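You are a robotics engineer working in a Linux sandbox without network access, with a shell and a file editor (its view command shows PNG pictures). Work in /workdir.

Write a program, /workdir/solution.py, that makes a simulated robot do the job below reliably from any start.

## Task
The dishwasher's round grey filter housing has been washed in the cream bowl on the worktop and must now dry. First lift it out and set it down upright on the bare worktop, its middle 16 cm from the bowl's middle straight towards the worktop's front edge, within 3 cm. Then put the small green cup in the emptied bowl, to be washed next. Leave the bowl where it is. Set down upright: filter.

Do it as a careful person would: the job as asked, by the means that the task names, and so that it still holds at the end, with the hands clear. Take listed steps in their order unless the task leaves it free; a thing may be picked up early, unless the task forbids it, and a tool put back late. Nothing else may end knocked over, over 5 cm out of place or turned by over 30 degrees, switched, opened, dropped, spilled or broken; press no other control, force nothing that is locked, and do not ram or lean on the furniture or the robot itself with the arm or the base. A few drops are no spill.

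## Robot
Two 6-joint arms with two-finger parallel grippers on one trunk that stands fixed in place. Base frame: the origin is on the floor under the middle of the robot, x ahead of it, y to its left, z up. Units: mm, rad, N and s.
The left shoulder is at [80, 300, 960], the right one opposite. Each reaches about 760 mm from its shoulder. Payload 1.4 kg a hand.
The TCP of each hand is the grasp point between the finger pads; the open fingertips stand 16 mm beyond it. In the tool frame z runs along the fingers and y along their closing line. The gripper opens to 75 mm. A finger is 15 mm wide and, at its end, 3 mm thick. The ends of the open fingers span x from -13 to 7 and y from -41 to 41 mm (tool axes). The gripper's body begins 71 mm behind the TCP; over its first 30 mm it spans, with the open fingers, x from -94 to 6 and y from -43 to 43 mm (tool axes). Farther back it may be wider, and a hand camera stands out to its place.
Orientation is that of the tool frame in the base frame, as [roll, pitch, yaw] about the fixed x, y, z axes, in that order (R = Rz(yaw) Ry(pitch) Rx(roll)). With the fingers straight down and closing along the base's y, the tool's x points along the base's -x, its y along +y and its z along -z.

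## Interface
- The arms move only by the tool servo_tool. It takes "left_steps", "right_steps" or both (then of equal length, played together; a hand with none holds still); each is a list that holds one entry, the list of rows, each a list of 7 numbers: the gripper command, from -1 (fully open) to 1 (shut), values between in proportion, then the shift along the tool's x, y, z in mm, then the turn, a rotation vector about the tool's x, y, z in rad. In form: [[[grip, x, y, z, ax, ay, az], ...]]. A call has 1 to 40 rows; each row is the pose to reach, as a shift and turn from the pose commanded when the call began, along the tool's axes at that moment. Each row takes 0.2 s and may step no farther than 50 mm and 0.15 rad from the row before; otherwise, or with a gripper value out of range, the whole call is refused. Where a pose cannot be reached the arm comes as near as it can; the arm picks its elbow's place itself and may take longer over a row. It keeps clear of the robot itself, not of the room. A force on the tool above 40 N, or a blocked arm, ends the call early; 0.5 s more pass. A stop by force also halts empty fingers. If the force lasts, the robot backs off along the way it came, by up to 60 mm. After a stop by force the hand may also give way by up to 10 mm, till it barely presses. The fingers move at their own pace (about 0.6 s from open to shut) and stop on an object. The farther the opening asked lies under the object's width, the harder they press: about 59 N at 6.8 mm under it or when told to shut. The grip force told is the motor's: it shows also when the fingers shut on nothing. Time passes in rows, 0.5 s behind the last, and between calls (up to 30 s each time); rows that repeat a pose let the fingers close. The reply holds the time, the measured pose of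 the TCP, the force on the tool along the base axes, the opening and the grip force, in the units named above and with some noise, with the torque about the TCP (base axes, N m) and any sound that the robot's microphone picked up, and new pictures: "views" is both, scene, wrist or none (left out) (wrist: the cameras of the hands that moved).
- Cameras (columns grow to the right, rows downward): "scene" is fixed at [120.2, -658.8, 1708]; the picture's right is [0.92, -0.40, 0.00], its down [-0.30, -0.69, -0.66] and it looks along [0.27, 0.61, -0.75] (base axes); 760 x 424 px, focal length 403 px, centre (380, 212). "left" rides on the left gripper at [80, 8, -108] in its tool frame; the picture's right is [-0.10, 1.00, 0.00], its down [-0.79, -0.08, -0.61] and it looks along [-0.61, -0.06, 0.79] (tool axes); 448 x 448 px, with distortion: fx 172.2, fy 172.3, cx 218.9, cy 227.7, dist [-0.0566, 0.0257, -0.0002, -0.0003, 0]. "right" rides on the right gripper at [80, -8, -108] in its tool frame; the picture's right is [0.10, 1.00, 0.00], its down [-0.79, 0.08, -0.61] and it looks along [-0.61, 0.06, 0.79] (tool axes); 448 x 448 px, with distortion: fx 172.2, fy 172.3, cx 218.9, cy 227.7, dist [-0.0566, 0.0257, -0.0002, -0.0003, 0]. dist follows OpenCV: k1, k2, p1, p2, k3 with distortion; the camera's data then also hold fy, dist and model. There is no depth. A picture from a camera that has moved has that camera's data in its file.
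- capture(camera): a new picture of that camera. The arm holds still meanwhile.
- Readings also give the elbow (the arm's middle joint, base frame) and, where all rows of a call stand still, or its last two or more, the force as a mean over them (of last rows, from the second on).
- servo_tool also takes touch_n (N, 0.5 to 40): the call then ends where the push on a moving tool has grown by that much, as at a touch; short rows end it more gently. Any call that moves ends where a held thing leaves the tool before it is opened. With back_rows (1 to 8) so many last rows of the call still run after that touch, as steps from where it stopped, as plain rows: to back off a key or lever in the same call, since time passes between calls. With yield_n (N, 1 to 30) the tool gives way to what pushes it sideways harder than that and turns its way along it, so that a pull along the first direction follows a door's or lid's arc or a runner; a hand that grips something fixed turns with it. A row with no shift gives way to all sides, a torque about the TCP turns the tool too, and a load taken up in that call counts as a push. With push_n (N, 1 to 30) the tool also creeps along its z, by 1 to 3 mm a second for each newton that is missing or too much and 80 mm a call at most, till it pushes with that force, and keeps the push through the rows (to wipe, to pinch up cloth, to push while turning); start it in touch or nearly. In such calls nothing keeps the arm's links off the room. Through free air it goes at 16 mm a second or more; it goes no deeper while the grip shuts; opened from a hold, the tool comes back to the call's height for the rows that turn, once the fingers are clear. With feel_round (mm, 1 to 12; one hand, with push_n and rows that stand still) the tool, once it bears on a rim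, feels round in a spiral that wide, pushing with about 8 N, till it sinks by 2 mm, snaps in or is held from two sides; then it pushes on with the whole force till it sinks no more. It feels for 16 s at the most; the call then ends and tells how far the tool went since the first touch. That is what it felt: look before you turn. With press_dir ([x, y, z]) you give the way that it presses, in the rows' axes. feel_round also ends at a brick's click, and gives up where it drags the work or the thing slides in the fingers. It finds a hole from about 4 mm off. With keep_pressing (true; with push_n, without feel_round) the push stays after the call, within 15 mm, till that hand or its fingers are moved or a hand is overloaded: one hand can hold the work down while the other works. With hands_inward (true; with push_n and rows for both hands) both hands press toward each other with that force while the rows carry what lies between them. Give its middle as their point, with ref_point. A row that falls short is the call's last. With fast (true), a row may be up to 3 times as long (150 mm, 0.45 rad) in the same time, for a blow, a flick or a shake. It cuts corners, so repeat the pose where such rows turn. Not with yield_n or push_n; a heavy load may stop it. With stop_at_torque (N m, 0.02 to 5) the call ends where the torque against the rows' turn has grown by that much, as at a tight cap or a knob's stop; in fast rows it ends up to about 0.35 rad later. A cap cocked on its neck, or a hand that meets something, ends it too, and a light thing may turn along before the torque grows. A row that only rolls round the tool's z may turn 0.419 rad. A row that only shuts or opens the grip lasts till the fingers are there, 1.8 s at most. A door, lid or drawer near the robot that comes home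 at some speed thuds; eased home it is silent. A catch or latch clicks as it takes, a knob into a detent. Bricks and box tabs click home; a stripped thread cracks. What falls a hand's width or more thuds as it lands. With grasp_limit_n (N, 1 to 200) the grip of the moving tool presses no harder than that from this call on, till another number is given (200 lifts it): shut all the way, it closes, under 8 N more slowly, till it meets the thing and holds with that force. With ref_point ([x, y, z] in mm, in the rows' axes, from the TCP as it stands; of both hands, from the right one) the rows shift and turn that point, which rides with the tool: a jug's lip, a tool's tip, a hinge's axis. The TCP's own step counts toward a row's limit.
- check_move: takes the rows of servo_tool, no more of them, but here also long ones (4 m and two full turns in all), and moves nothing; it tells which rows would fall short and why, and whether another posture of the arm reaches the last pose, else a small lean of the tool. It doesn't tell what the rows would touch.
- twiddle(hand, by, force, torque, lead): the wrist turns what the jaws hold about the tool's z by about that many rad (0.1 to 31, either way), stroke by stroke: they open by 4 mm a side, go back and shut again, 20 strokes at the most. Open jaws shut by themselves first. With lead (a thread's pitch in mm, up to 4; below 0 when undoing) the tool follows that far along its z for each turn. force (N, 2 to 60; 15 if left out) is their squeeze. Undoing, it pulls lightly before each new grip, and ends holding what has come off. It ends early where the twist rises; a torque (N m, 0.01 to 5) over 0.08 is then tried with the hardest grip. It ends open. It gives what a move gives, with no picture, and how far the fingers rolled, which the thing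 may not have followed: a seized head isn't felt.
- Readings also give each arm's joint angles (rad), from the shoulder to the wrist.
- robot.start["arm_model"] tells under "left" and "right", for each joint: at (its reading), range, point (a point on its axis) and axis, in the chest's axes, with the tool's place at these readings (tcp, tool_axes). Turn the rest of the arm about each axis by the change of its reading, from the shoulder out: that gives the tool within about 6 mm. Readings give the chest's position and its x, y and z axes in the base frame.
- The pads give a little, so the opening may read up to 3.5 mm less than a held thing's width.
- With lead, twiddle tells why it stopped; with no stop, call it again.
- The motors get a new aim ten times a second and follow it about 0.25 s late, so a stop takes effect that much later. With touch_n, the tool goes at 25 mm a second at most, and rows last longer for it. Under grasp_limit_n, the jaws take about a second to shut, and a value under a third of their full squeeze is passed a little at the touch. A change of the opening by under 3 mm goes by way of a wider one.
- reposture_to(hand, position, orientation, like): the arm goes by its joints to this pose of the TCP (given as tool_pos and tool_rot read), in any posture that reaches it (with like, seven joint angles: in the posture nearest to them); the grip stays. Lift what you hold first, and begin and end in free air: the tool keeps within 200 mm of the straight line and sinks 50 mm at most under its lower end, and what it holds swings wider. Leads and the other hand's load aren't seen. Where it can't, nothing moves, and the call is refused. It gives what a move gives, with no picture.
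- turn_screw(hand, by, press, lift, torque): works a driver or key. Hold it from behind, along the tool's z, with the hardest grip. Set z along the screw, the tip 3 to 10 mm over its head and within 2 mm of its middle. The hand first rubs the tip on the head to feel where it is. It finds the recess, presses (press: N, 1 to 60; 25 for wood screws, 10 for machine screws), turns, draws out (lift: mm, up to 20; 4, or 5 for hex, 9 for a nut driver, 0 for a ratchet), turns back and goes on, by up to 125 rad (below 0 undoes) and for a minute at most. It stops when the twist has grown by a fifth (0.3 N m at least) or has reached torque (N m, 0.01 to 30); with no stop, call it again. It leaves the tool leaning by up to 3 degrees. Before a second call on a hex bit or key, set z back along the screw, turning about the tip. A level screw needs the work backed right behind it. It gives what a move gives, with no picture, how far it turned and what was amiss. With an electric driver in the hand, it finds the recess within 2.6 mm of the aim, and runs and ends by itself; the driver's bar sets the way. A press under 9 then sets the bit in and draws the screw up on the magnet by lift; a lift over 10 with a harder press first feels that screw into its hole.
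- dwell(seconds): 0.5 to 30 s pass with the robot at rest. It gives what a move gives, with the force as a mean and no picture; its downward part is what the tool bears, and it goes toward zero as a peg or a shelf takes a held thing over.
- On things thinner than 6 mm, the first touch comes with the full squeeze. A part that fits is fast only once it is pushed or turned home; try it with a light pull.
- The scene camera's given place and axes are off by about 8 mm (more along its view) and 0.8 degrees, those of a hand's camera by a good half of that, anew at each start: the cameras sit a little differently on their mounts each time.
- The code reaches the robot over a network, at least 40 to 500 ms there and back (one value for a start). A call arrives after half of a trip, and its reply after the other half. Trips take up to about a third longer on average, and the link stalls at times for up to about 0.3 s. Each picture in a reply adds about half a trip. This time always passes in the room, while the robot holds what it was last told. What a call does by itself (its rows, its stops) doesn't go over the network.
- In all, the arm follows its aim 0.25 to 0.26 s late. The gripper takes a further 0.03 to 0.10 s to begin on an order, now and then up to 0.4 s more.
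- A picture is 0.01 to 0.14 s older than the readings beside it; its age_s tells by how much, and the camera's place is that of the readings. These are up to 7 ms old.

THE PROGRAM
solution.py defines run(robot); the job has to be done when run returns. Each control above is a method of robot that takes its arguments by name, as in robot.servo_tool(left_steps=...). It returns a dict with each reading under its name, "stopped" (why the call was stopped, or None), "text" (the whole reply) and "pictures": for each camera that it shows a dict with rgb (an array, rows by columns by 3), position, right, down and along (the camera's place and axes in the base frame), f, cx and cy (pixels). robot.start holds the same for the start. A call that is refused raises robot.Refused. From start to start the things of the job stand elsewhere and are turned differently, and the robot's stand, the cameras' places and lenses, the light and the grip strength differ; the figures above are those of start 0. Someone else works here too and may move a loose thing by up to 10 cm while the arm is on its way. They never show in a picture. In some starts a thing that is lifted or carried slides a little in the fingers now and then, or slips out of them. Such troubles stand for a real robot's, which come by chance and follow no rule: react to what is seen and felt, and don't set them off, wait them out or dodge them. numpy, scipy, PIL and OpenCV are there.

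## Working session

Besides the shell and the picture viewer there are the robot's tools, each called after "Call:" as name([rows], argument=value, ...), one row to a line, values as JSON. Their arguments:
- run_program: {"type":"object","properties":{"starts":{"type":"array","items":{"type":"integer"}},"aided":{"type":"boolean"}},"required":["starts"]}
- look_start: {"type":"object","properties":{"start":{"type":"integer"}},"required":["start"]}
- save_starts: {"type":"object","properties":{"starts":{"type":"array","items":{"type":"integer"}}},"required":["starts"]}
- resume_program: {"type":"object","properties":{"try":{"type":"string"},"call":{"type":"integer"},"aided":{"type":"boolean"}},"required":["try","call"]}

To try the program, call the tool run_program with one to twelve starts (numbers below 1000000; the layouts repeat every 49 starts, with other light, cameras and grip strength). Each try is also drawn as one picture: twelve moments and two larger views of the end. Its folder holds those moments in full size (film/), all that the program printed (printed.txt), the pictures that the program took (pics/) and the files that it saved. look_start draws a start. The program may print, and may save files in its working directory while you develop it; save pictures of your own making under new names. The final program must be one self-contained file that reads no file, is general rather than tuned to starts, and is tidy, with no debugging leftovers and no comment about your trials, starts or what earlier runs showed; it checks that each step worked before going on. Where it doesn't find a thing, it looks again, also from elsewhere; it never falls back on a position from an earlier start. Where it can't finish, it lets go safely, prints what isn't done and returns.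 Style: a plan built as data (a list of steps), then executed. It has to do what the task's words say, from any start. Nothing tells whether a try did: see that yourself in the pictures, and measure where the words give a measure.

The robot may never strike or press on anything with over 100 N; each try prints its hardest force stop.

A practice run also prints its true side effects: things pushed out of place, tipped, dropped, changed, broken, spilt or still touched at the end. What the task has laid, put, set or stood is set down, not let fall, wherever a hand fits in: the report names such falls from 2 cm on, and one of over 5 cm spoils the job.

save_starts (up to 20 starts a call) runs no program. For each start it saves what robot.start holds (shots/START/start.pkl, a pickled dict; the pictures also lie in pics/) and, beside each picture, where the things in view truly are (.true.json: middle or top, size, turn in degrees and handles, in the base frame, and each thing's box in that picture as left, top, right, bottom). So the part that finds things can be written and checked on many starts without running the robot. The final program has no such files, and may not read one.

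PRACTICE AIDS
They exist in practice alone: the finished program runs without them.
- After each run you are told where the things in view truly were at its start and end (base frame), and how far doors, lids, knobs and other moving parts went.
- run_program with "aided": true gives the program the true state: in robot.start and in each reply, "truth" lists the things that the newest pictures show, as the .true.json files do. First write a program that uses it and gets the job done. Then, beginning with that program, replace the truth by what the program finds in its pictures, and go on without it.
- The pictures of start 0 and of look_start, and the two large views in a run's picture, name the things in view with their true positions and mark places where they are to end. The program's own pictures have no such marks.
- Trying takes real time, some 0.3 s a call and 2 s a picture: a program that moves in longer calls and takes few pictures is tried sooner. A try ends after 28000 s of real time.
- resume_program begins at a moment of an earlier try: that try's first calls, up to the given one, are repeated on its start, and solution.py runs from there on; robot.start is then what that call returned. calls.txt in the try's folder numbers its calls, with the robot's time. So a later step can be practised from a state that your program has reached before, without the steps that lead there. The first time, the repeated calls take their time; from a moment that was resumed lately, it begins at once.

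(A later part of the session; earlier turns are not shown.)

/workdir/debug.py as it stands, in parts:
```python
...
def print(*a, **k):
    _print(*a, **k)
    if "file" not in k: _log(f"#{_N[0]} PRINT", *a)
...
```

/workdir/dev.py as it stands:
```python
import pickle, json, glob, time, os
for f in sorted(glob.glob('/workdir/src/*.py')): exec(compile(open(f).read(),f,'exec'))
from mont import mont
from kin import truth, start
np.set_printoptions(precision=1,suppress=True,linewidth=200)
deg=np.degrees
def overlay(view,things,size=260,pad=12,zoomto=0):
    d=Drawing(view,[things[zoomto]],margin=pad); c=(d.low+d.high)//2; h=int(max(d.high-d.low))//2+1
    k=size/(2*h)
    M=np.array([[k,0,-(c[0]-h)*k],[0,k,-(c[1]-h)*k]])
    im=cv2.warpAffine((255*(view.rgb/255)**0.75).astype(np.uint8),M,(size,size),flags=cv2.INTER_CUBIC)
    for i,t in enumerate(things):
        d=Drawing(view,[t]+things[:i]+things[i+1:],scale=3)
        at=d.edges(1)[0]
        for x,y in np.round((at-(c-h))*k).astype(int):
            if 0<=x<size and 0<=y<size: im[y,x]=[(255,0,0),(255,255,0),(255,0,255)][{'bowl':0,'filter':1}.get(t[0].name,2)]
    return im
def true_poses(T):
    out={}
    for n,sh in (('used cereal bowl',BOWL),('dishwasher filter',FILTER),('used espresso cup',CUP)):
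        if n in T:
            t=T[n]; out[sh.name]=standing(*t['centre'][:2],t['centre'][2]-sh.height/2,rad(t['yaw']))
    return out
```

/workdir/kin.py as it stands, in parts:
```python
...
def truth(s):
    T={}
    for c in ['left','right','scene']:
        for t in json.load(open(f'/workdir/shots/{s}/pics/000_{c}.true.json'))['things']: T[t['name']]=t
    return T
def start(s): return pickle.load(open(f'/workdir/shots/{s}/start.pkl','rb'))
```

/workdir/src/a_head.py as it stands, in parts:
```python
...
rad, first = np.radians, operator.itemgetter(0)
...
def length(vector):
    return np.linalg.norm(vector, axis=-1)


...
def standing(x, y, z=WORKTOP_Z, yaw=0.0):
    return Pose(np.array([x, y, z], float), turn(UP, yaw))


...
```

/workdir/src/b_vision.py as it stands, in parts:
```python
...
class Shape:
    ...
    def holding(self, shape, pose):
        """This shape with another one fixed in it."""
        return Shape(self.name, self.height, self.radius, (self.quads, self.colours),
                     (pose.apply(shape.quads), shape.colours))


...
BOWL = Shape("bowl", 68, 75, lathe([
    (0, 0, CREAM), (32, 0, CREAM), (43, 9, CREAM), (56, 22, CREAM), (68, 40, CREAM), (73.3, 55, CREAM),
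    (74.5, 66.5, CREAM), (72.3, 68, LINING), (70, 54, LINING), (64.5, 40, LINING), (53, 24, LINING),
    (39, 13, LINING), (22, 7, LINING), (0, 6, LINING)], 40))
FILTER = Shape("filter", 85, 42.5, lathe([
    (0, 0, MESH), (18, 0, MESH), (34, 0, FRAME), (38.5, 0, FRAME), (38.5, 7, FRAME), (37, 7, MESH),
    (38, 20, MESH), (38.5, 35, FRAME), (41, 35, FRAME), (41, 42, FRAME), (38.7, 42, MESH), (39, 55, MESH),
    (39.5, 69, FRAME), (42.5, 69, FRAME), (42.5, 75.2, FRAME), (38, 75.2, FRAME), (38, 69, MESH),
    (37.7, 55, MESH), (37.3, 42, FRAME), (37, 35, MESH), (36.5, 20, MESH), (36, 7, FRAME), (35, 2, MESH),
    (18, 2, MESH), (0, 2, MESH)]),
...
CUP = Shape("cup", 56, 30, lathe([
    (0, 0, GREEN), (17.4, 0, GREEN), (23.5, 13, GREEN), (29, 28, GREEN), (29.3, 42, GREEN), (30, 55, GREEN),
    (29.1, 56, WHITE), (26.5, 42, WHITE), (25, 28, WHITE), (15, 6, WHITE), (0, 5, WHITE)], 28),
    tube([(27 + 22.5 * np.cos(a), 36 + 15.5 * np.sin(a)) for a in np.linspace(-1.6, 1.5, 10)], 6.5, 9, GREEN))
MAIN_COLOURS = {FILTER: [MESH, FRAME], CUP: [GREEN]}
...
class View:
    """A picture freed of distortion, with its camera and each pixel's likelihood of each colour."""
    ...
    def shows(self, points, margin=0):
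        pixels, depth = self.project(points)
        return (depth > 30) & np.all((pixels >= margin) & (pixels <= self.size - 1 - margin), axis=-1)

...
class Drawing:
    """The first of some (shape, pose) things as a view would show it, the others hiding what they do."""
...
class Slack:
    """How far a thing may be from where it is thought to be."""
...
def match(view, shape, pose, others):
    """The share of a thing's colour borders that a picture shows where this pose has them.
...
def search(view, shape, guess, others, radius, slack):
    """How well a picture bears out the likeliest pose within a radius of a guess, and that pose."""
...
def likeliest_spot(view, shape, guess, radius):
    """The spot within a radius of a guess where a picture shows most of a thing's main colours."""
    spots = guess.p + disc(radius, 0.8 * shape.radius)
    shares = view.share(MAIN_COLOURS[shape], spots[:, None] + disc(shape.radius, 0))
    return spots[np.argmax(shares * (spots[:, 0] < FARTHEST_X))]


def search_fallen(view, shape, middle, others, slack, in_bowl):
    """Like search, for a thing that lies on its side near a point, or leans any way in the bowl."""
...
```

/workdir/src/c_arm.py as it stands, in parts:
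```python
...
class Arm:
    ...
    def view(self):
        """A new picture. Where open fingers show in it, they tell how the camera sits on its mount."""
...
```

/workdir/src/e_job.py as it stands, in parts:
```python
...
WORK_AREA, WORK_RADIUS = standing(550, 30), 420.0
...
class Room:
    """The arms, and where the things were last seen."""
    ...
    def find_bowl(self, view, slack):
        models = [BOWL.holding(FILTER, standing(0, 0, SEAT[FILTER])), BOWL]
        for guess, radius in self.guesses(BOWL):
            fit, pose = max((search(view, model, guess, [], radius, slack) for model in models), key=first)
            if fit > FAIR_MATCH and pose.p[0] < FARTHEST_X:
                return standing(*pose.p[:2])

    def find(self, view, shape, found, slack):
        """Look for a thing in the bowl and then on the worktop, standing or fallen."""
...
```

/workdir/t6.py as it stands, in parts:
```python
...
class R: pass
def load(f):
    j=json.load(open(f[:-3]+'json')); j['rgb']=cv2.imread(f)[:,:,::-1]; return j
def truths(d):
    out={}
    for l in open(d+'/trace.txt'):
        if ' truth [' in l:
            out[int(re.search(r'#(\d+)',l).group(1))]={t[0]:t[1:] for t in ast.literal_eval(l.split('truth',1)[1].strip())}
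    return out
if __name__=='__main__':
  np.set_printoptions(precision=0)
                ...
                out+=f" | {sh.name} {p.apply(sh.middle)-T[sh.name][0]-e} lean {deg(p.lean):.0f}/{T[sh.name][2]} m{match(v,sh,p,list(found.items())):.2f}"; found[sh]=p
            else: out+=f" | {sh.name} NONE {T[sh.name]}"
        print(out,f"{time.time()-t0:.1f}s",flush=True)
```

View /workdir/view/a.jpg

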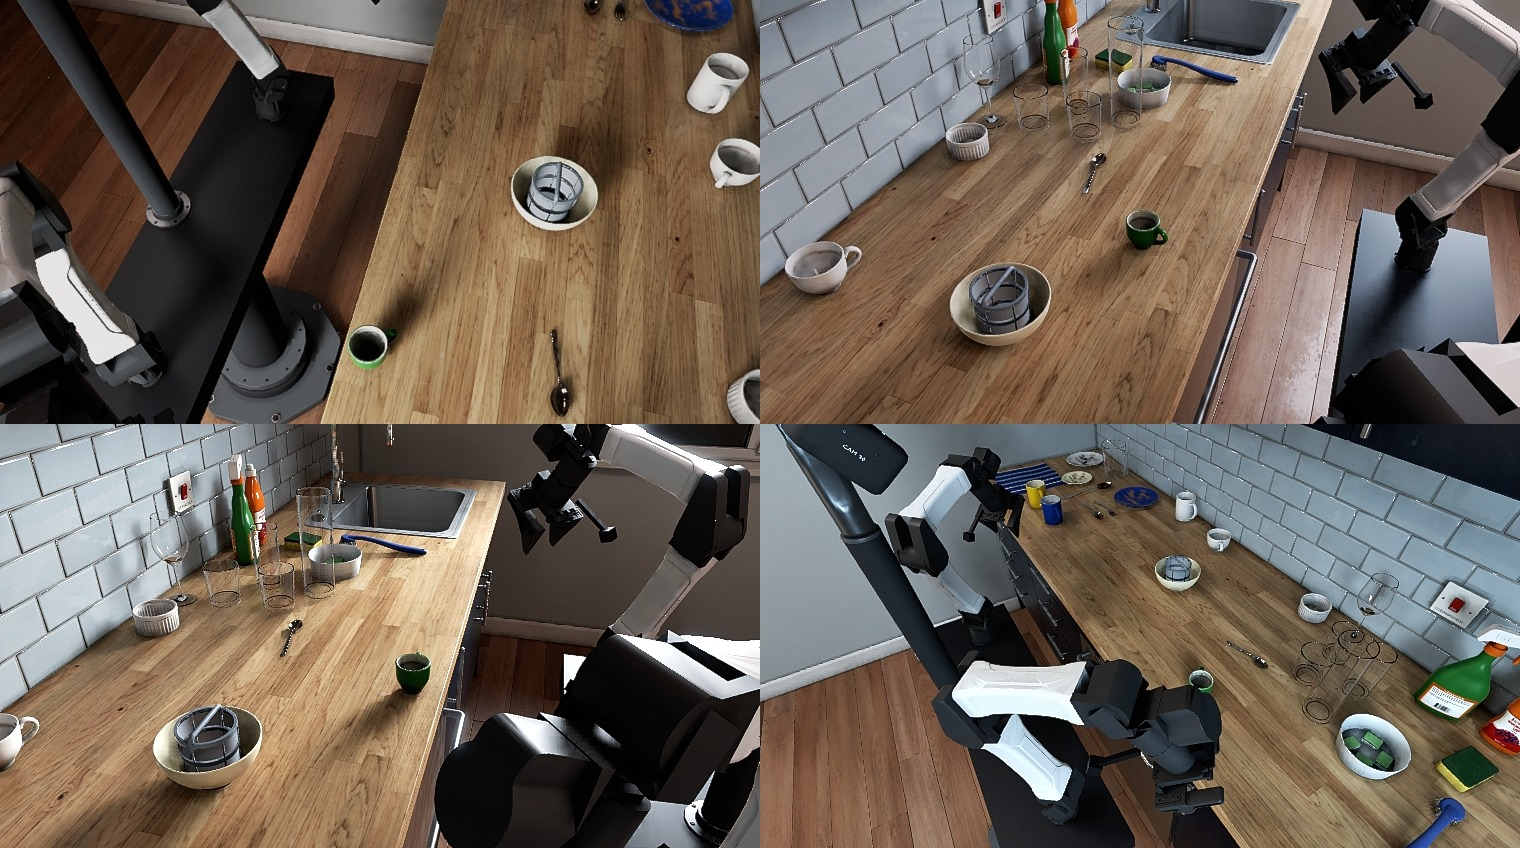

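```bash
cd /workdir; ls shots | sort -n | tr '\n' ' '; cat kin.py | head -30; cat t3.py
```

```text
0 1 2 3 4 5 6 7 8 9 10 11 12 13 14 15 16 17 18 19 20 21 22 23 24 25 26 27 28 29 30 31 32 33 34 35 36 37 38 39 import numpy as np, pickle, json
from scipy.spatial.transform import Rotation as Rot
def rot(axis,a):
    x,y,z=axis; K=np.array([[0,-z,y],[z,0,-x],[-y,x,0]])
    return np.eye(3)+np.sin(a)*K+(1-np.cos(a))*K@K
class Kin:
    def __init__(s,start,side):
        m=start['arm_model'][side]; idx=[0,1,3,4,5,6]
        s.at=np.array(m['at'])[idx]; s.rng=np.array(m['range'])[idx]
        o=np.array([0,0,960.])
        s.pt=np.array(m['point'])[idx]+o; a=np.array(m['axis'])[idx]; s.ax=a/np.linalg.norm(a,axis=1)[:,None]
        s.tcp=np.array(m['tcp'])+o; s.R0=Rot.from_matrix(np.array(m['tool_axes']).T).as_matrix()
    def fk(s,q):
        R=np.eye(3);t=np.zeros(3);P=[];A=[]
        for i in range(6):
            P.append(R@s.pt[i]+t);A.append(R@s.ax[i])
            Q=rot(s.ax[i],q[i]-s.at[i]); t=t+R@(s.pt[i]-Q@s.pt[i]); R=R@Q
        return R@s.tcp+t,R@s.R0,np.array(P),np.array(A)
    def ik(s,p,R,q=None):
        q=(s.at if q is None else q).copy()
        lo,hi=s.rng[:,0].copy(),s.rng[:,1].copy(); lo[2]=0.3
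        for it in range(60):
            t,Q,P,A=s.fk(q)
            e=np.r_[p-t,200*Rot.from_matrix(R@Q.T).as_rotvec()]
            if np.linalg.norm(e)<0.3: return q
            J=np.r_[np.cross(A,t-P).T,200*A.T]
            d=J.T@np.linalg.solve(J@J.T+100*np.eye(6),e)
            d*=min(1,0.4/np.abs(d).max()); q=np.clip(q+d,lo,hi)
        return None
def tool(az,tilt,roll=0):
from t6 import *
for s in map(int,sys.argv[1:]):
    r=R(); r.start=start(s); room=Room(r); t0=time.time()
    v=room.overview=View(r.start['pictures']['scene']); sl=Slack(40,5,rad(1),np.inf)
    T=true_poses(truth(s)); room.poses={BOWL:T['bowl'],FILTER:T['filter'],CUP:T['cup']}
    out=f"{s}"
    for g in PLAN:
        for k in range(3):
            c=Carry(room,g.shape,g.offset); t0=time.time(); c.choose(); room.poses[g.shape]=c.move.place
            out+=f" | {g.shape.name} {c.arm.side[0]} {c.move.cost:.2f} {time.time()-t0:.1f}s"
            if g.is_met(room): break
    for az in (0,90,180,270):
        Rm=turn(UP,rad(az))@turn(Y_AXIS,rad(67))@turn(UP,rad(70)); p=Pose(T['cup'].p,Rm); room.poses[CUP]=p.shifted(UP*(WORKTOP_Z-p.apply(CUP.corners)[:,2].min()))
        c=Carry(room,CUP,PLAN[1].offset); t0=time.time()
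        try: c.choose(); out+=f" | L{az} {c.arm.side[0]} {c.move.cost:.2f} {'direct' if flat_distance(c.move.place.p,c.target)<1 else 'halt'} {time.time()-t0:.1f}s"
        except Setback: out+=f" | L{az} NONE"
    print(out,flush=True)
```

```bash
cd /workdir; sed -n 30,60p kin.py; cat mont.py
```

```text
def tool(az,tilt,roll=0):
    R=np.diag([-1.,1,-1])
    return rot([0,0,1],az)@rot([0,1,0],-tilt)@R@rot([0,0,1],roll)
def truth(s):
    T={}
    for c in ['left','right','scene']:
        for t in json.load(open(f'/workdir/shots/{s}/pics/000_{c}.true.json'))['things']: T[t['name']]=t
    return T
def start(s): return pickle.load(open(f'/workdir/shots/{s}/start.pkl','rb'))
import numpy as np, cv2
def mont(ims,cols,path='/workdir/view/z.png',labels=None):
    h=max(i.shape[0] for i in ims);w=max(i.shape[1] for i in ims);rows=-(-len(ims)//cols)
    W=np.zeros((h*rows,w*cols,3),np.uint8)
    for k,i in enumerate(ims):
        if i.ndim==2: i=np.dstack([i]*3)
        W[(k//cols)*h:(k//cols)*h+i.shape[0],(k%cols)*w:(k%cols)*w+i.shape[1]]=i
        if labels: cv2.putText(W,str(labels[k]),((k%cols)*w+3,(k//cols)*h+14),0,0.45,(255,255,0),1)
    cv2.imwrite(path,W[:,:,::-1])
```

Call:
save_starts(starts=[49,50,51,52,53,54,55,56,57,58,59,60,61,62,63,64,65,66,67,68])

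```text
shots/49: start.pkl, pics/000_scene.true.json, pics/000_right.true.json, pics/000_left.true.json
shots/50: start.pkl, pics/000_scene.true.json, pics/000_right.true.json, pics/000_left.true.json
shots/51: start.pkl, pics/000_scene.true.json, pics/000_right.true.json, pics/000_left.true.json
shots/52: start.pkl, pics/000_scene.true.json, pics/000_right.true.json, pics/000_left.true.json
shots/53: start.pkl, pics/000_scene.true.json, pics/000_right.true.json, pics/000_left.true.json
shots/54: start.pkl, pics/000_scene.true.json, pics/000_right.true.json, pics/000_left.true.json
shots/55: start.pkl, pics/000_scene.true.json, pics/000_right.true.json, pics/000_left.true.json
shots/56: start.pkl, pics/000_scene.true.json, pics/000_right.true.json, pics/000_left.true.json
shots/57: start.pkl, pics/000_scene.true.json, pics/000_right.true.json, pics/000_left.true.json
shots/58: start.pkl, pics/000_scene.true.json, pics/000_right.true.json, pics/000_left.true.json
shots/59: start.pkl, pics/000_scene.true.json, pics/000_right.true.json, pics/000_left.true.json
shots/60: start.pkl, pics/000_scene.true.json, pics/000_right.true.json, pics/000_left.true.json
shots/61: start.pkl, pics/000_scene.true.json, pics/000_right.true.json, pics/000_left.true.json
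shots/62: start.pkl, pics/000_scene.true.json, pics/000_right.true.json, pics/000_left.true.json
shots/63: start.pkl, pics/000_scene.true.json, pics/000_right.true.json, pics/000_left.true.json
shots/64: start.pkl, pics/000_scene.true.json, pics/000_right.true.json, pics/000_left.true.json
shots/65: start.pkl, pics/000_scene.true.json, pics/000_right.true.json, pics/000_left.true.json
shots/66: start.pkl, pics/000_scene.true.json, pics/000_right.true.json, pics/000_left.true.json
shots/67: start.pkl, pics/000_scene.true.json, pics/000_right.true.json, pics/000_left.true.json
shots/68: start.pkl, pics/000_scene.true.json, pics/000_right.true.json, pics/000_left.true.json
```

Call:
save_starts(starts=[69,70,71,72,73,74,75,76,77,78,79,80,81,82,83,84,85,86,87,88])

```text
shots/69: start.pkl, pics/000_scene.true.json, pics/000_right.true.json, pics/000_left.true.json
shots/70: start.pkl, pics/000_scene.true.json, pics/000_right.true.json, pics/000_left.true.json
shots/71: start.pkl, pics/000_scene.true.json, pics/000_right.true.json, pics/000_left.true.json
shots/72: start.pkl, pics/000_scene.true.json, pics/000_right.true.json, pics/000_left.true.json
shots/73: start.pkl, pics/000_scene.true.json, pics/000_right.true.json, pics/000_left.true.json
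shots/74: start.pkl, pics/000_scene.true.json, pics/000_right.true.json, pics/000_left.true.json
shots/75: start.pkl, pics/000_scene.true.json, pics/000_right.true.json, pics/000_left.true.json
shots/76: start.pkl, pics/000_scene.true.json, pics/000_right.true.json, pics/000_left.true.json
shots/77: start.pkl, pics/000_scene.true.json, pics/000_right.true.json, pics/000_left.true.json
shots/78: start.pkl, pics/000_scene.true.json, pics/000_right.true.json, pics/000_left.true.json
shots/79: start.pkl, pics/000_scene.true.json, pics/000_right.true.json, pics/000_left.true.json
shots/80: start.pkl, pics/000_scene.true.json, pics/000_right.true.json, pics/000_left.true.json
shots/81: start.pkl, pics/000_scene.true.json, pics/000_right.true.json, pics/000_left.true.json
shots/82: start.pkl, pics/000_scene.true.json, pics/000_right.true.json, pics/000_left.true.json
shots/83: start.pkl, pics/000_scene.true.json, pics/000_right.true.json, pics/000_left.true.json
shots/84: start.pkl, pics/000_scene.true.json, pics/000_right.true.json, pics/000_left.true.json
shots/85: start.pkl, pics/000_scene.true.json, pics/000_right.true.json, pics/000_left.true.json
shots/86: start.pkl, pics/000_scene.true.json, pics/000_right.true.json, pics/000_left.true.json
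shots/87: start.pkl, pics/000_scene.true.json, pics/000_right.true.json, pics/000_left.true.json
shots/88: start.pkl, pics/000_scene.true.json, pics/000_right.true.json, pics/000_left.true.json
```

```bash
cd /workdir; cat > t11.py <<'EOF'
from t6 import *
from multiprocessing import Pool
cv2.setNumThreads(1)
def presence(view, shape, pose, others):
    d=Drawing(view,[(shape,pose)]+others); seen=view.colour[d.low[1]:d.high[1],d.low[0]:d.high[0]]
    m=d.own[d.quad]&np.isin(d.colour[d.quad],MAIN_COLOURS[shape])
    return seen[m][:,MAIN_COLOURS[shape]].sum(-1).mean() if m.any() else 0
def one(s):
    r=R(); r.start=start(s); room=Room(r); t0=time.time(); pic=r.start['pictures']['scene']
    v=room.overview=View(pic); sl=Slack(40,5,rad(1),np.inf); T=true_poses(truth(s))
    b=room.find_bowl(v,sl)
    if b is None: return f"{s} NO BOWL"
    found={BOWL:b}; e=b.p-T['bowl'].p
    out=f"{s} bowl {max(match(v,BOWL,b,[]),match(v,BOWL.holding(FILTER,standing(0,0,14)),b,[])):.2f} e{length(e):.0f}"
    for sh in (FILTER,CUP):
        p=room.find(v,sh,found,sl); o=list(found.items())
        if p is None: out+=f" | {sh.name} NONE"; continue
        fit,q=search(v,sh,p,o,10,sl)
        out+=f" | {sh.name} {fit:.2f} p{presence(v,sh,q,o):.2f} e{length(p.p-T[sh.name].p-e) if sh.name in T else -1:.0f} l{deg(p.lean):.0f}"; found[sh]=p
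    if CUP in found:
        d=Drawing(v,[(CUP,found[CUP])],margin=5); rgb=pic['rgb'].copy(); mask=np.zeros(rgb.shape[:2],np.uint8); mask[d.low[1]:d.high[1],d.low[0]:d.high[0]]=1
        v2=View({**pic,'rgb':cv2.inpaint(rgb,mask,3,cv2.INPAINT_TELEA)}); o=[(k,p) for k,p in found.items() if k is not CUP]
        fit,q=search(v2,CUP,WORK_AREA,o,WORK_RADIUS,sl); out+=f" | junk {fit:.2f} p{presence(v2,CUP,q,o):.2f} {q.p[:2].astype(int)}"
        fit,q=search_fallen(v2,CUP,likeliest_spot(v2,CUP,WORK_AREA,WORK_RADIUS),o,sl,False); out+=f" fallen {fit:.2f} p{presence(v2,CUP,q,o):.2f} {q.p[:2].astype(int)}"
    return out
if __name__=='__main__':
    with Pool(2) as P:
        for o in P.imap(one,map(int,sys.argv[1:])): print(o,flush=True)
EOF
OMP_NUM_THREADS=1 OPENBLAS_NUM_THREADS=1 timeout 570 python t11.py $(seq 49 88) 36 20 28 14
```

```text
49 bowl 0.84 e7 | filter 0.94 p0.93 e2 l0 | cup 0.92 p0.79 e13 l0 | junk 0.30 p0.00 [565  58] fallen 0.25 p0.03 [ 205 -176]
50 bowl 0.84 e11 | filter 0.91 p0.95 e3 l0 | cup 0.87 p0.79 e15 l0 | junk 0.42 p0.00 [ 959 -170] fallen 0.19 p0.01 [ 158 -148]
51 bowl 0.93 e9 | filter 0.97 p0.94 e2 l0 | cup 0.81 p0.67 e13 l0 | junk 0.45 p0.00 [ 456 -285] fallen 0.18 p0.03 [199  35]
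52 bowl 0.68 e28 | filter 0.88 p0.93 e4 l0 | cup 0.88 p0.72 e11 l0 | junk 0.48 p0.01 [581 220] fallen 0.29 p0.04 [269 -60]
53 bowl 0.73 e23 | filter 0.77 p0.93 e4 l0 | cup 0.81 p0.68 e11 l0 | junk 0.47 p0.00 [1025  197] fallen 0.30 p0.04 [ 301 -251]
54 bowl 0.82 e7 | filter 0.77 p0.84 e2 l0 | cup 0.88 p0.67 e9 l0 | junk 0.29 p0.00 [ 492 -473] fallen 0.33 p0.03 [241 -68]
55 bowl 0.94 e2 | filter 0.90 p0.91 e2 l0 | cup 0.89 p0.72 e11 l0 | junk 0.42 p0.27 [ 729 -560] fallen 0.20 p0.01 [ 250 -151]
56 bowl 0.82 e4 | filter 0.87 p0.86 e3 l0 | cup 0.76 p0.75 e15 l0 | junk 0.24 p0.00 [400 211] fallen 0.25 p0.04 [ 335 -133]
57 bowl 0.65 e27 | filter 0.84 p0.97 e5 l0 | cup 0.93 p0.72 e14 l0 | junk 0.50 p0.01 [581 185] fallen 0.26 p0.05 [266 -82]
58 bowl 0.90 e7 | filter 0.92 p0.96 e2 l0 | cup 0.91 p0.80 e10 l0 | junk 0.41 p0.00 [968 376] fallen 0.27 p0.01 [178 -21]
59 bowl 0.84 e9 | filter 0.91 p0.81 e2 l0 | cup 0.85 p0.73 e13 l0 | junk 0.24 p0.00 [ 459 -467] fallen 0.28 p0.03 [ 246 -174]
60 bowl 0.91 e30 | filter 0.84 p0.94 e2 l0 | cup 0.75 p0.60 e10 l0 | junk 0.35 p0.00 [908 449] fallen 0.25 p0.05 [ 289 -196]
61 bowl 0.91 e9 | filter 0.76 p0.95 e2 l0 | cup 0.83 p0.77 e12 l0 | junk 0.24 p0.00 [ 290 -302] fallen 0.31 p0.02 [248 322]
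62 bowl 0.90 e23 | filter 0.90 p0.89 e2 l0 | cup 0.75 p0.63 e14 l0 | junk 0.45 p0.00 [500 287] fallen 0.23 p0.03 [196 -20]
63 bowl 0.87 e3 | filter 0.79 p0.80 e2 l0 | cup 0.89 p0.71 e9 l0 | junk 0.39 p0.00 [699 114] fallen 0.28 p0.05 [ 221 -131]
64 bowl 0.87 e10 | filter 0.62 p0.81 e2 l0 | cup 0.89 p0.65 e15 l0 | junk 0.48 p0.40 [ 658 -497] fallen 0.31 p0.05 [ 309 -281]
65 bowl 0.94 e24 | filter 0.86 p0.95 e2 l0 | cup 0.92 p0.64 e11 l0 | junk 0.37 p0.00 [ 291 -312] fallen 0.41 p0.02 [269 117]
66 bowl 0.82 e0 | filter 0.79 p0.95 e2 l0 | cup 0.89 p0.81 e11 l0 | junk 0.25 p0.00 [463 296] fallen 0.20 p0.03 [ 145 -145]
67 bowl 0.87 e22 | filter 0.87 p0.93 e2 l0 | cup 0.88 p0.88 e12 l0 | junk 0.43 p0.00 [ 930 -296] fallen 0.22 p0.01 [210 112]
68 bowl 0.79 e27 | filter 0.91 p0.94 e7 l0 | cup 0.87 p0.74 e15 l0 | junk 0.29 p0.00 [553  26] fallen 0.32 p0.01 [ 296 -282]
69 bowl 0.88 e14 | filter 0.91 p0.77 e5 l0 | cup 0.93 p0.77 e13 l0 | junk 0.38 p0.00 [  72 -344] fallen 0.31 p0.05 [395 -68]
70 bowl 1.00 e14 | filter 0.96 p0.88 e2 l0 | cup 0.88 p0.79 e11 l0 | junk 0.59 p0.00 [ 944 -231] fallen 0.25 p0.03 [300 -27]
71 bowl 0.94 e57 | filter 0.92 p0.92 e6 l0 | cup 0.90 p0.79 e2 l0 | junk 0.44 p0.10 [ 724 -403] fallen 0.52 p0.15 [ 700 -413]
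72 bowl 0.87 e18 | filter 0.91 p0.91 e2 l0 | cup 0.89 p0.66 e9 l0 | junk 0.19 p0.02 [239 123] fallen 0.36 p0.01 [245 304]
73 bowl 0.91 e10 | filter 0.87 p0.93 e2 l0 | cup 0.94 p0.79 e10 l0 | junk 0.43 p0.00 [ 493 -359] fallen 0.34 p0.01 [248 298]
74 bowl 0.93 e16 | filter 0.91 p0.96 e2 l0 | cup 0.72 p0.67 e13 l0 | junk 0.48 p0.00 [ 934 -177] fallen 0.20 p0.03 [ 226 -114]
75 bowl 0.92 e7 | filter 0.90 p0.91 e5 l0 | cup 0.83 p0.88 e14 l0 | junk 0.30 p0.00 [1001  270] fallen 0.24 p0.02 [233 103]
76 bowl 0.99 e4 | filter 0.83 p0.91 e2 l0 | cup 0.86 p0.70 e8 l0 | junk 0.38 p0.00 [952 233] fallen 0.17 p0.04 [ 282 -290]
77 bowl 0.93 e8 | filter 0.94 p0.90 e2 l0 | cup 0.91 p0.75 e6 l0 | junk 0.37 p0.00 [242 -68] fallen 0.22 p0.01 [211  50]
78 bowl 0.90 e34 | filter 0.80 p0.92 e3 l0 | cup 0.80 p0.58 e14 l0 | junk 0.22 p0.00 [208 196] fallen 0.32 p0.05 [ 335 -141]
79 bowl 0.74 e12 | filter 0.69 p0.79 e3 l0 | cup 0.84 p0.66 e9 l0 | junk 0.43 p0.00 [950 224] fallen 0.43 p0.01 [558 123]
80 bowl 0.92 e10 | filter 0.88 p0.91 e2 l0 | cup 0.76 p0.68 e13 l0 | junk 0.35 p0.00 [  82 -311] fallen 0.22 p0.07 [ 191 -217]
81 bowl 0.87 e13 | filter 0.79 p0.95 e2 l0 | cup 0.91 p0.67 e7 l0 | junk 0.45 p0.11 [ 742 -477] fallen 0.40 p0.02 [313   5]
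82 bowl 0.95 e1 | filter 0.95 p0.91 e4 l0 | cup 0.86 p0.82 e15 l0 | junk 0.30 p0.00 [944 370] fallen 0.21 p0.02 [324 157]
83 bowl 0.78 e8 | filter 0.86 p0.93 e2 l0 | cup 0.78 p0.85 e8 l0 | junk 0.29 p0.00 [553  35] fallen 0.23 p0.01 [258 119]
84 bowl 1.00 e29 | filter 0.98 p0.93 e2 l0 | cup 0.82 p0.78 e14 l0 | junk 0.42 p0.00 [ 223 -236] fallen 0.29 p0.05 [272 -34]
85 bowl 1.00 e22 | filter 0.95 p0.93 e2 l0 | cup 0.46 p0.13 e31 l61 | junk 0.30 p0.00 [977 302] fallen 0.24 p0.05 [324 -24]
86 bowl 0.60 e22 | filter 0.82 p0.93 e5 l0 | cup 0.85 p0.85 e12 l0 | junk 0.22 p0.00 [549  32] fallen 0.27 p0.02 [231 186]
87 bowl 0.80 e27 | filter 0.81 p0.88 e2 l0 | cup 0.81 p0.67 e8 l0 | junk 0.37 p0.00 [131 240] fallen 0.13 p0.05 [ 224 -108]
88 bowl 0.90 e7 | filter 0.83 p0.87 e2 l0 | cup 0.85 p0.77 e9 l0 | junk 0.38 p0.00 [733 388] fallen 0.38 p0.39 [ 675 -365]
36 bowl 0.43 e14 | filter 0.69 p0.94 e3 l0 | cup 0.78 p0.52 e14 l0 | junk 0.33 p0.00 [1022  345] fallen 0.22 p0.03 [279 -78]
20 bowl 0.81 e16 | filter 0.82 p0.81 e2 l0 | cup 0.88 p0.72 e8 l0 | junk 0.23 p0.00 [ 445 -477] fallen 0.29 p0.01 [ 355 -225]
28 bowl 0.72 e8 | filter 0.77 p0.70 e4 l0 | cup 0.78 p0.76 e11 l0 | junk 0.27 p0.00 [ 445 -600] fallen 0.24 p0.02 [ 297 -152]
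14 bowl 0.97 e9 | filter 0.92 p0.92 e2 l0 | cup 0.64 p0.12 e10 l0 | junk 0.42 p0.00 [ 432 -247] fallen 0.33 p0.02 [257 -46]
```

```bash
cd /workdir; cat > t12.py <<'EOF'
from t11 import *
def one(d):
    TT=truths(d); out=[]; keys=sorted(TT); pics=[f for f in sorted(glob.glob(d+'/pics/*.png')) if not os.path.basename(f).startswith('000')]
    if len(pics)!=len(keys): return f"{d} {len(pics)} {len(keys)}"
    for f,k in list(zip(pics,keys))[:40]:
        T=TT[k]
        if 'scene' in f or 'cup' not in T or T['cup'][0][2]>941: continue
        v=View(load(f)); c=np.array(T['cup'][0],float)
        if length(c-v.camera.p)>300 or not v.shows(c,30): continue
        sl=Slack(45,30,rad(5),np.inf)
        fit,q=search(v,CUP,standing(*c[:2]),[],45,sl) if T['cup'][2]<20 else search_fallen(v,CUP,c,[],sl,False)
        out.append(f"{'L'*(T['cup'][2]>20)}{fit:.2f}/{presence(v,CUP,q,[]):.2f}")
    return d[5:]+' '+' '.join(out[:12])
if __name__=='__main__':
    with Pool(2) as P:
        for o in P.imap(one,sys.argv[1:]): print(o,flush=True)
EOF
OMP_NUM_THREADS=1 OPENBLAS_NUM_THREADS=1 timeout 570 python t12.py runs/017_start{14,36,20,33,16,39,15,19} runs/015_start12 runs/020_start{28,31,25,34} runs/018_start14
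```

```text
017_start14 0.90/0.90 0.93/0.93 0.94/0.94 0.88/0.90 0.68/0.80 0.70/0.79 0.44/0.75 0.68/0.81 0.69/0.77 0.62/0.73 0.70/0.81 0.63/0.79
017_start36 0.83/0.80 0.90/0.85 0.93/0.84 0.70/0.80 0.83/0.84 0.81/0.88 0.78/0.86 0.76/0.84
017_start20 0.77/0.90 0.84/0.88 0.68/0.83 0.74/0.90 0.78/0.90 0.64/0.88
017_start33 0.94/0.93 0.97/0.93 0.85/0.93 0.67/0.89 0.81/0.93 0.84/0.91 0.83/0.91 0.77/0.89
017_start16 0.96/0.93 0.89/0.92 0.95/0.92
017_start39 0.93/0.90 0.82/0.87 0.67/0.83 0.67/0.81
017_start15 0.46/0.85 0.24/0.85 0.33/0.82
017_start19 0.80/0.83 0.78/0.87 0.76/0.89
015_start12 0.80/0.88 0.90/0.93 0.92/0.92 0.52/0.94 0.80/0.94 0.86/0.92 0.78/0.89 0.74/0.89 L0.76/0.57 L0.69/0.54 L0.77/0.60 L0.66/0.51
020_start28 0.79/0.83 0.79/0.82 0.82/0.84
020_start31 0.82/0.87 0.86/0.89 0.88/0.89
020_start25 0.93/0.89 0.81/0.87 0.28/0.88 0.64/0.82 0.37/0.82
020_start34 0.81/0.84 0.81/0.85 0.78/0.87 0.80/0.89
018_start14 0.91/0.90 0.93/0.93 0.93/0.94 L0.65/0.66 L0.48/0.57 L0.39/0.48
```

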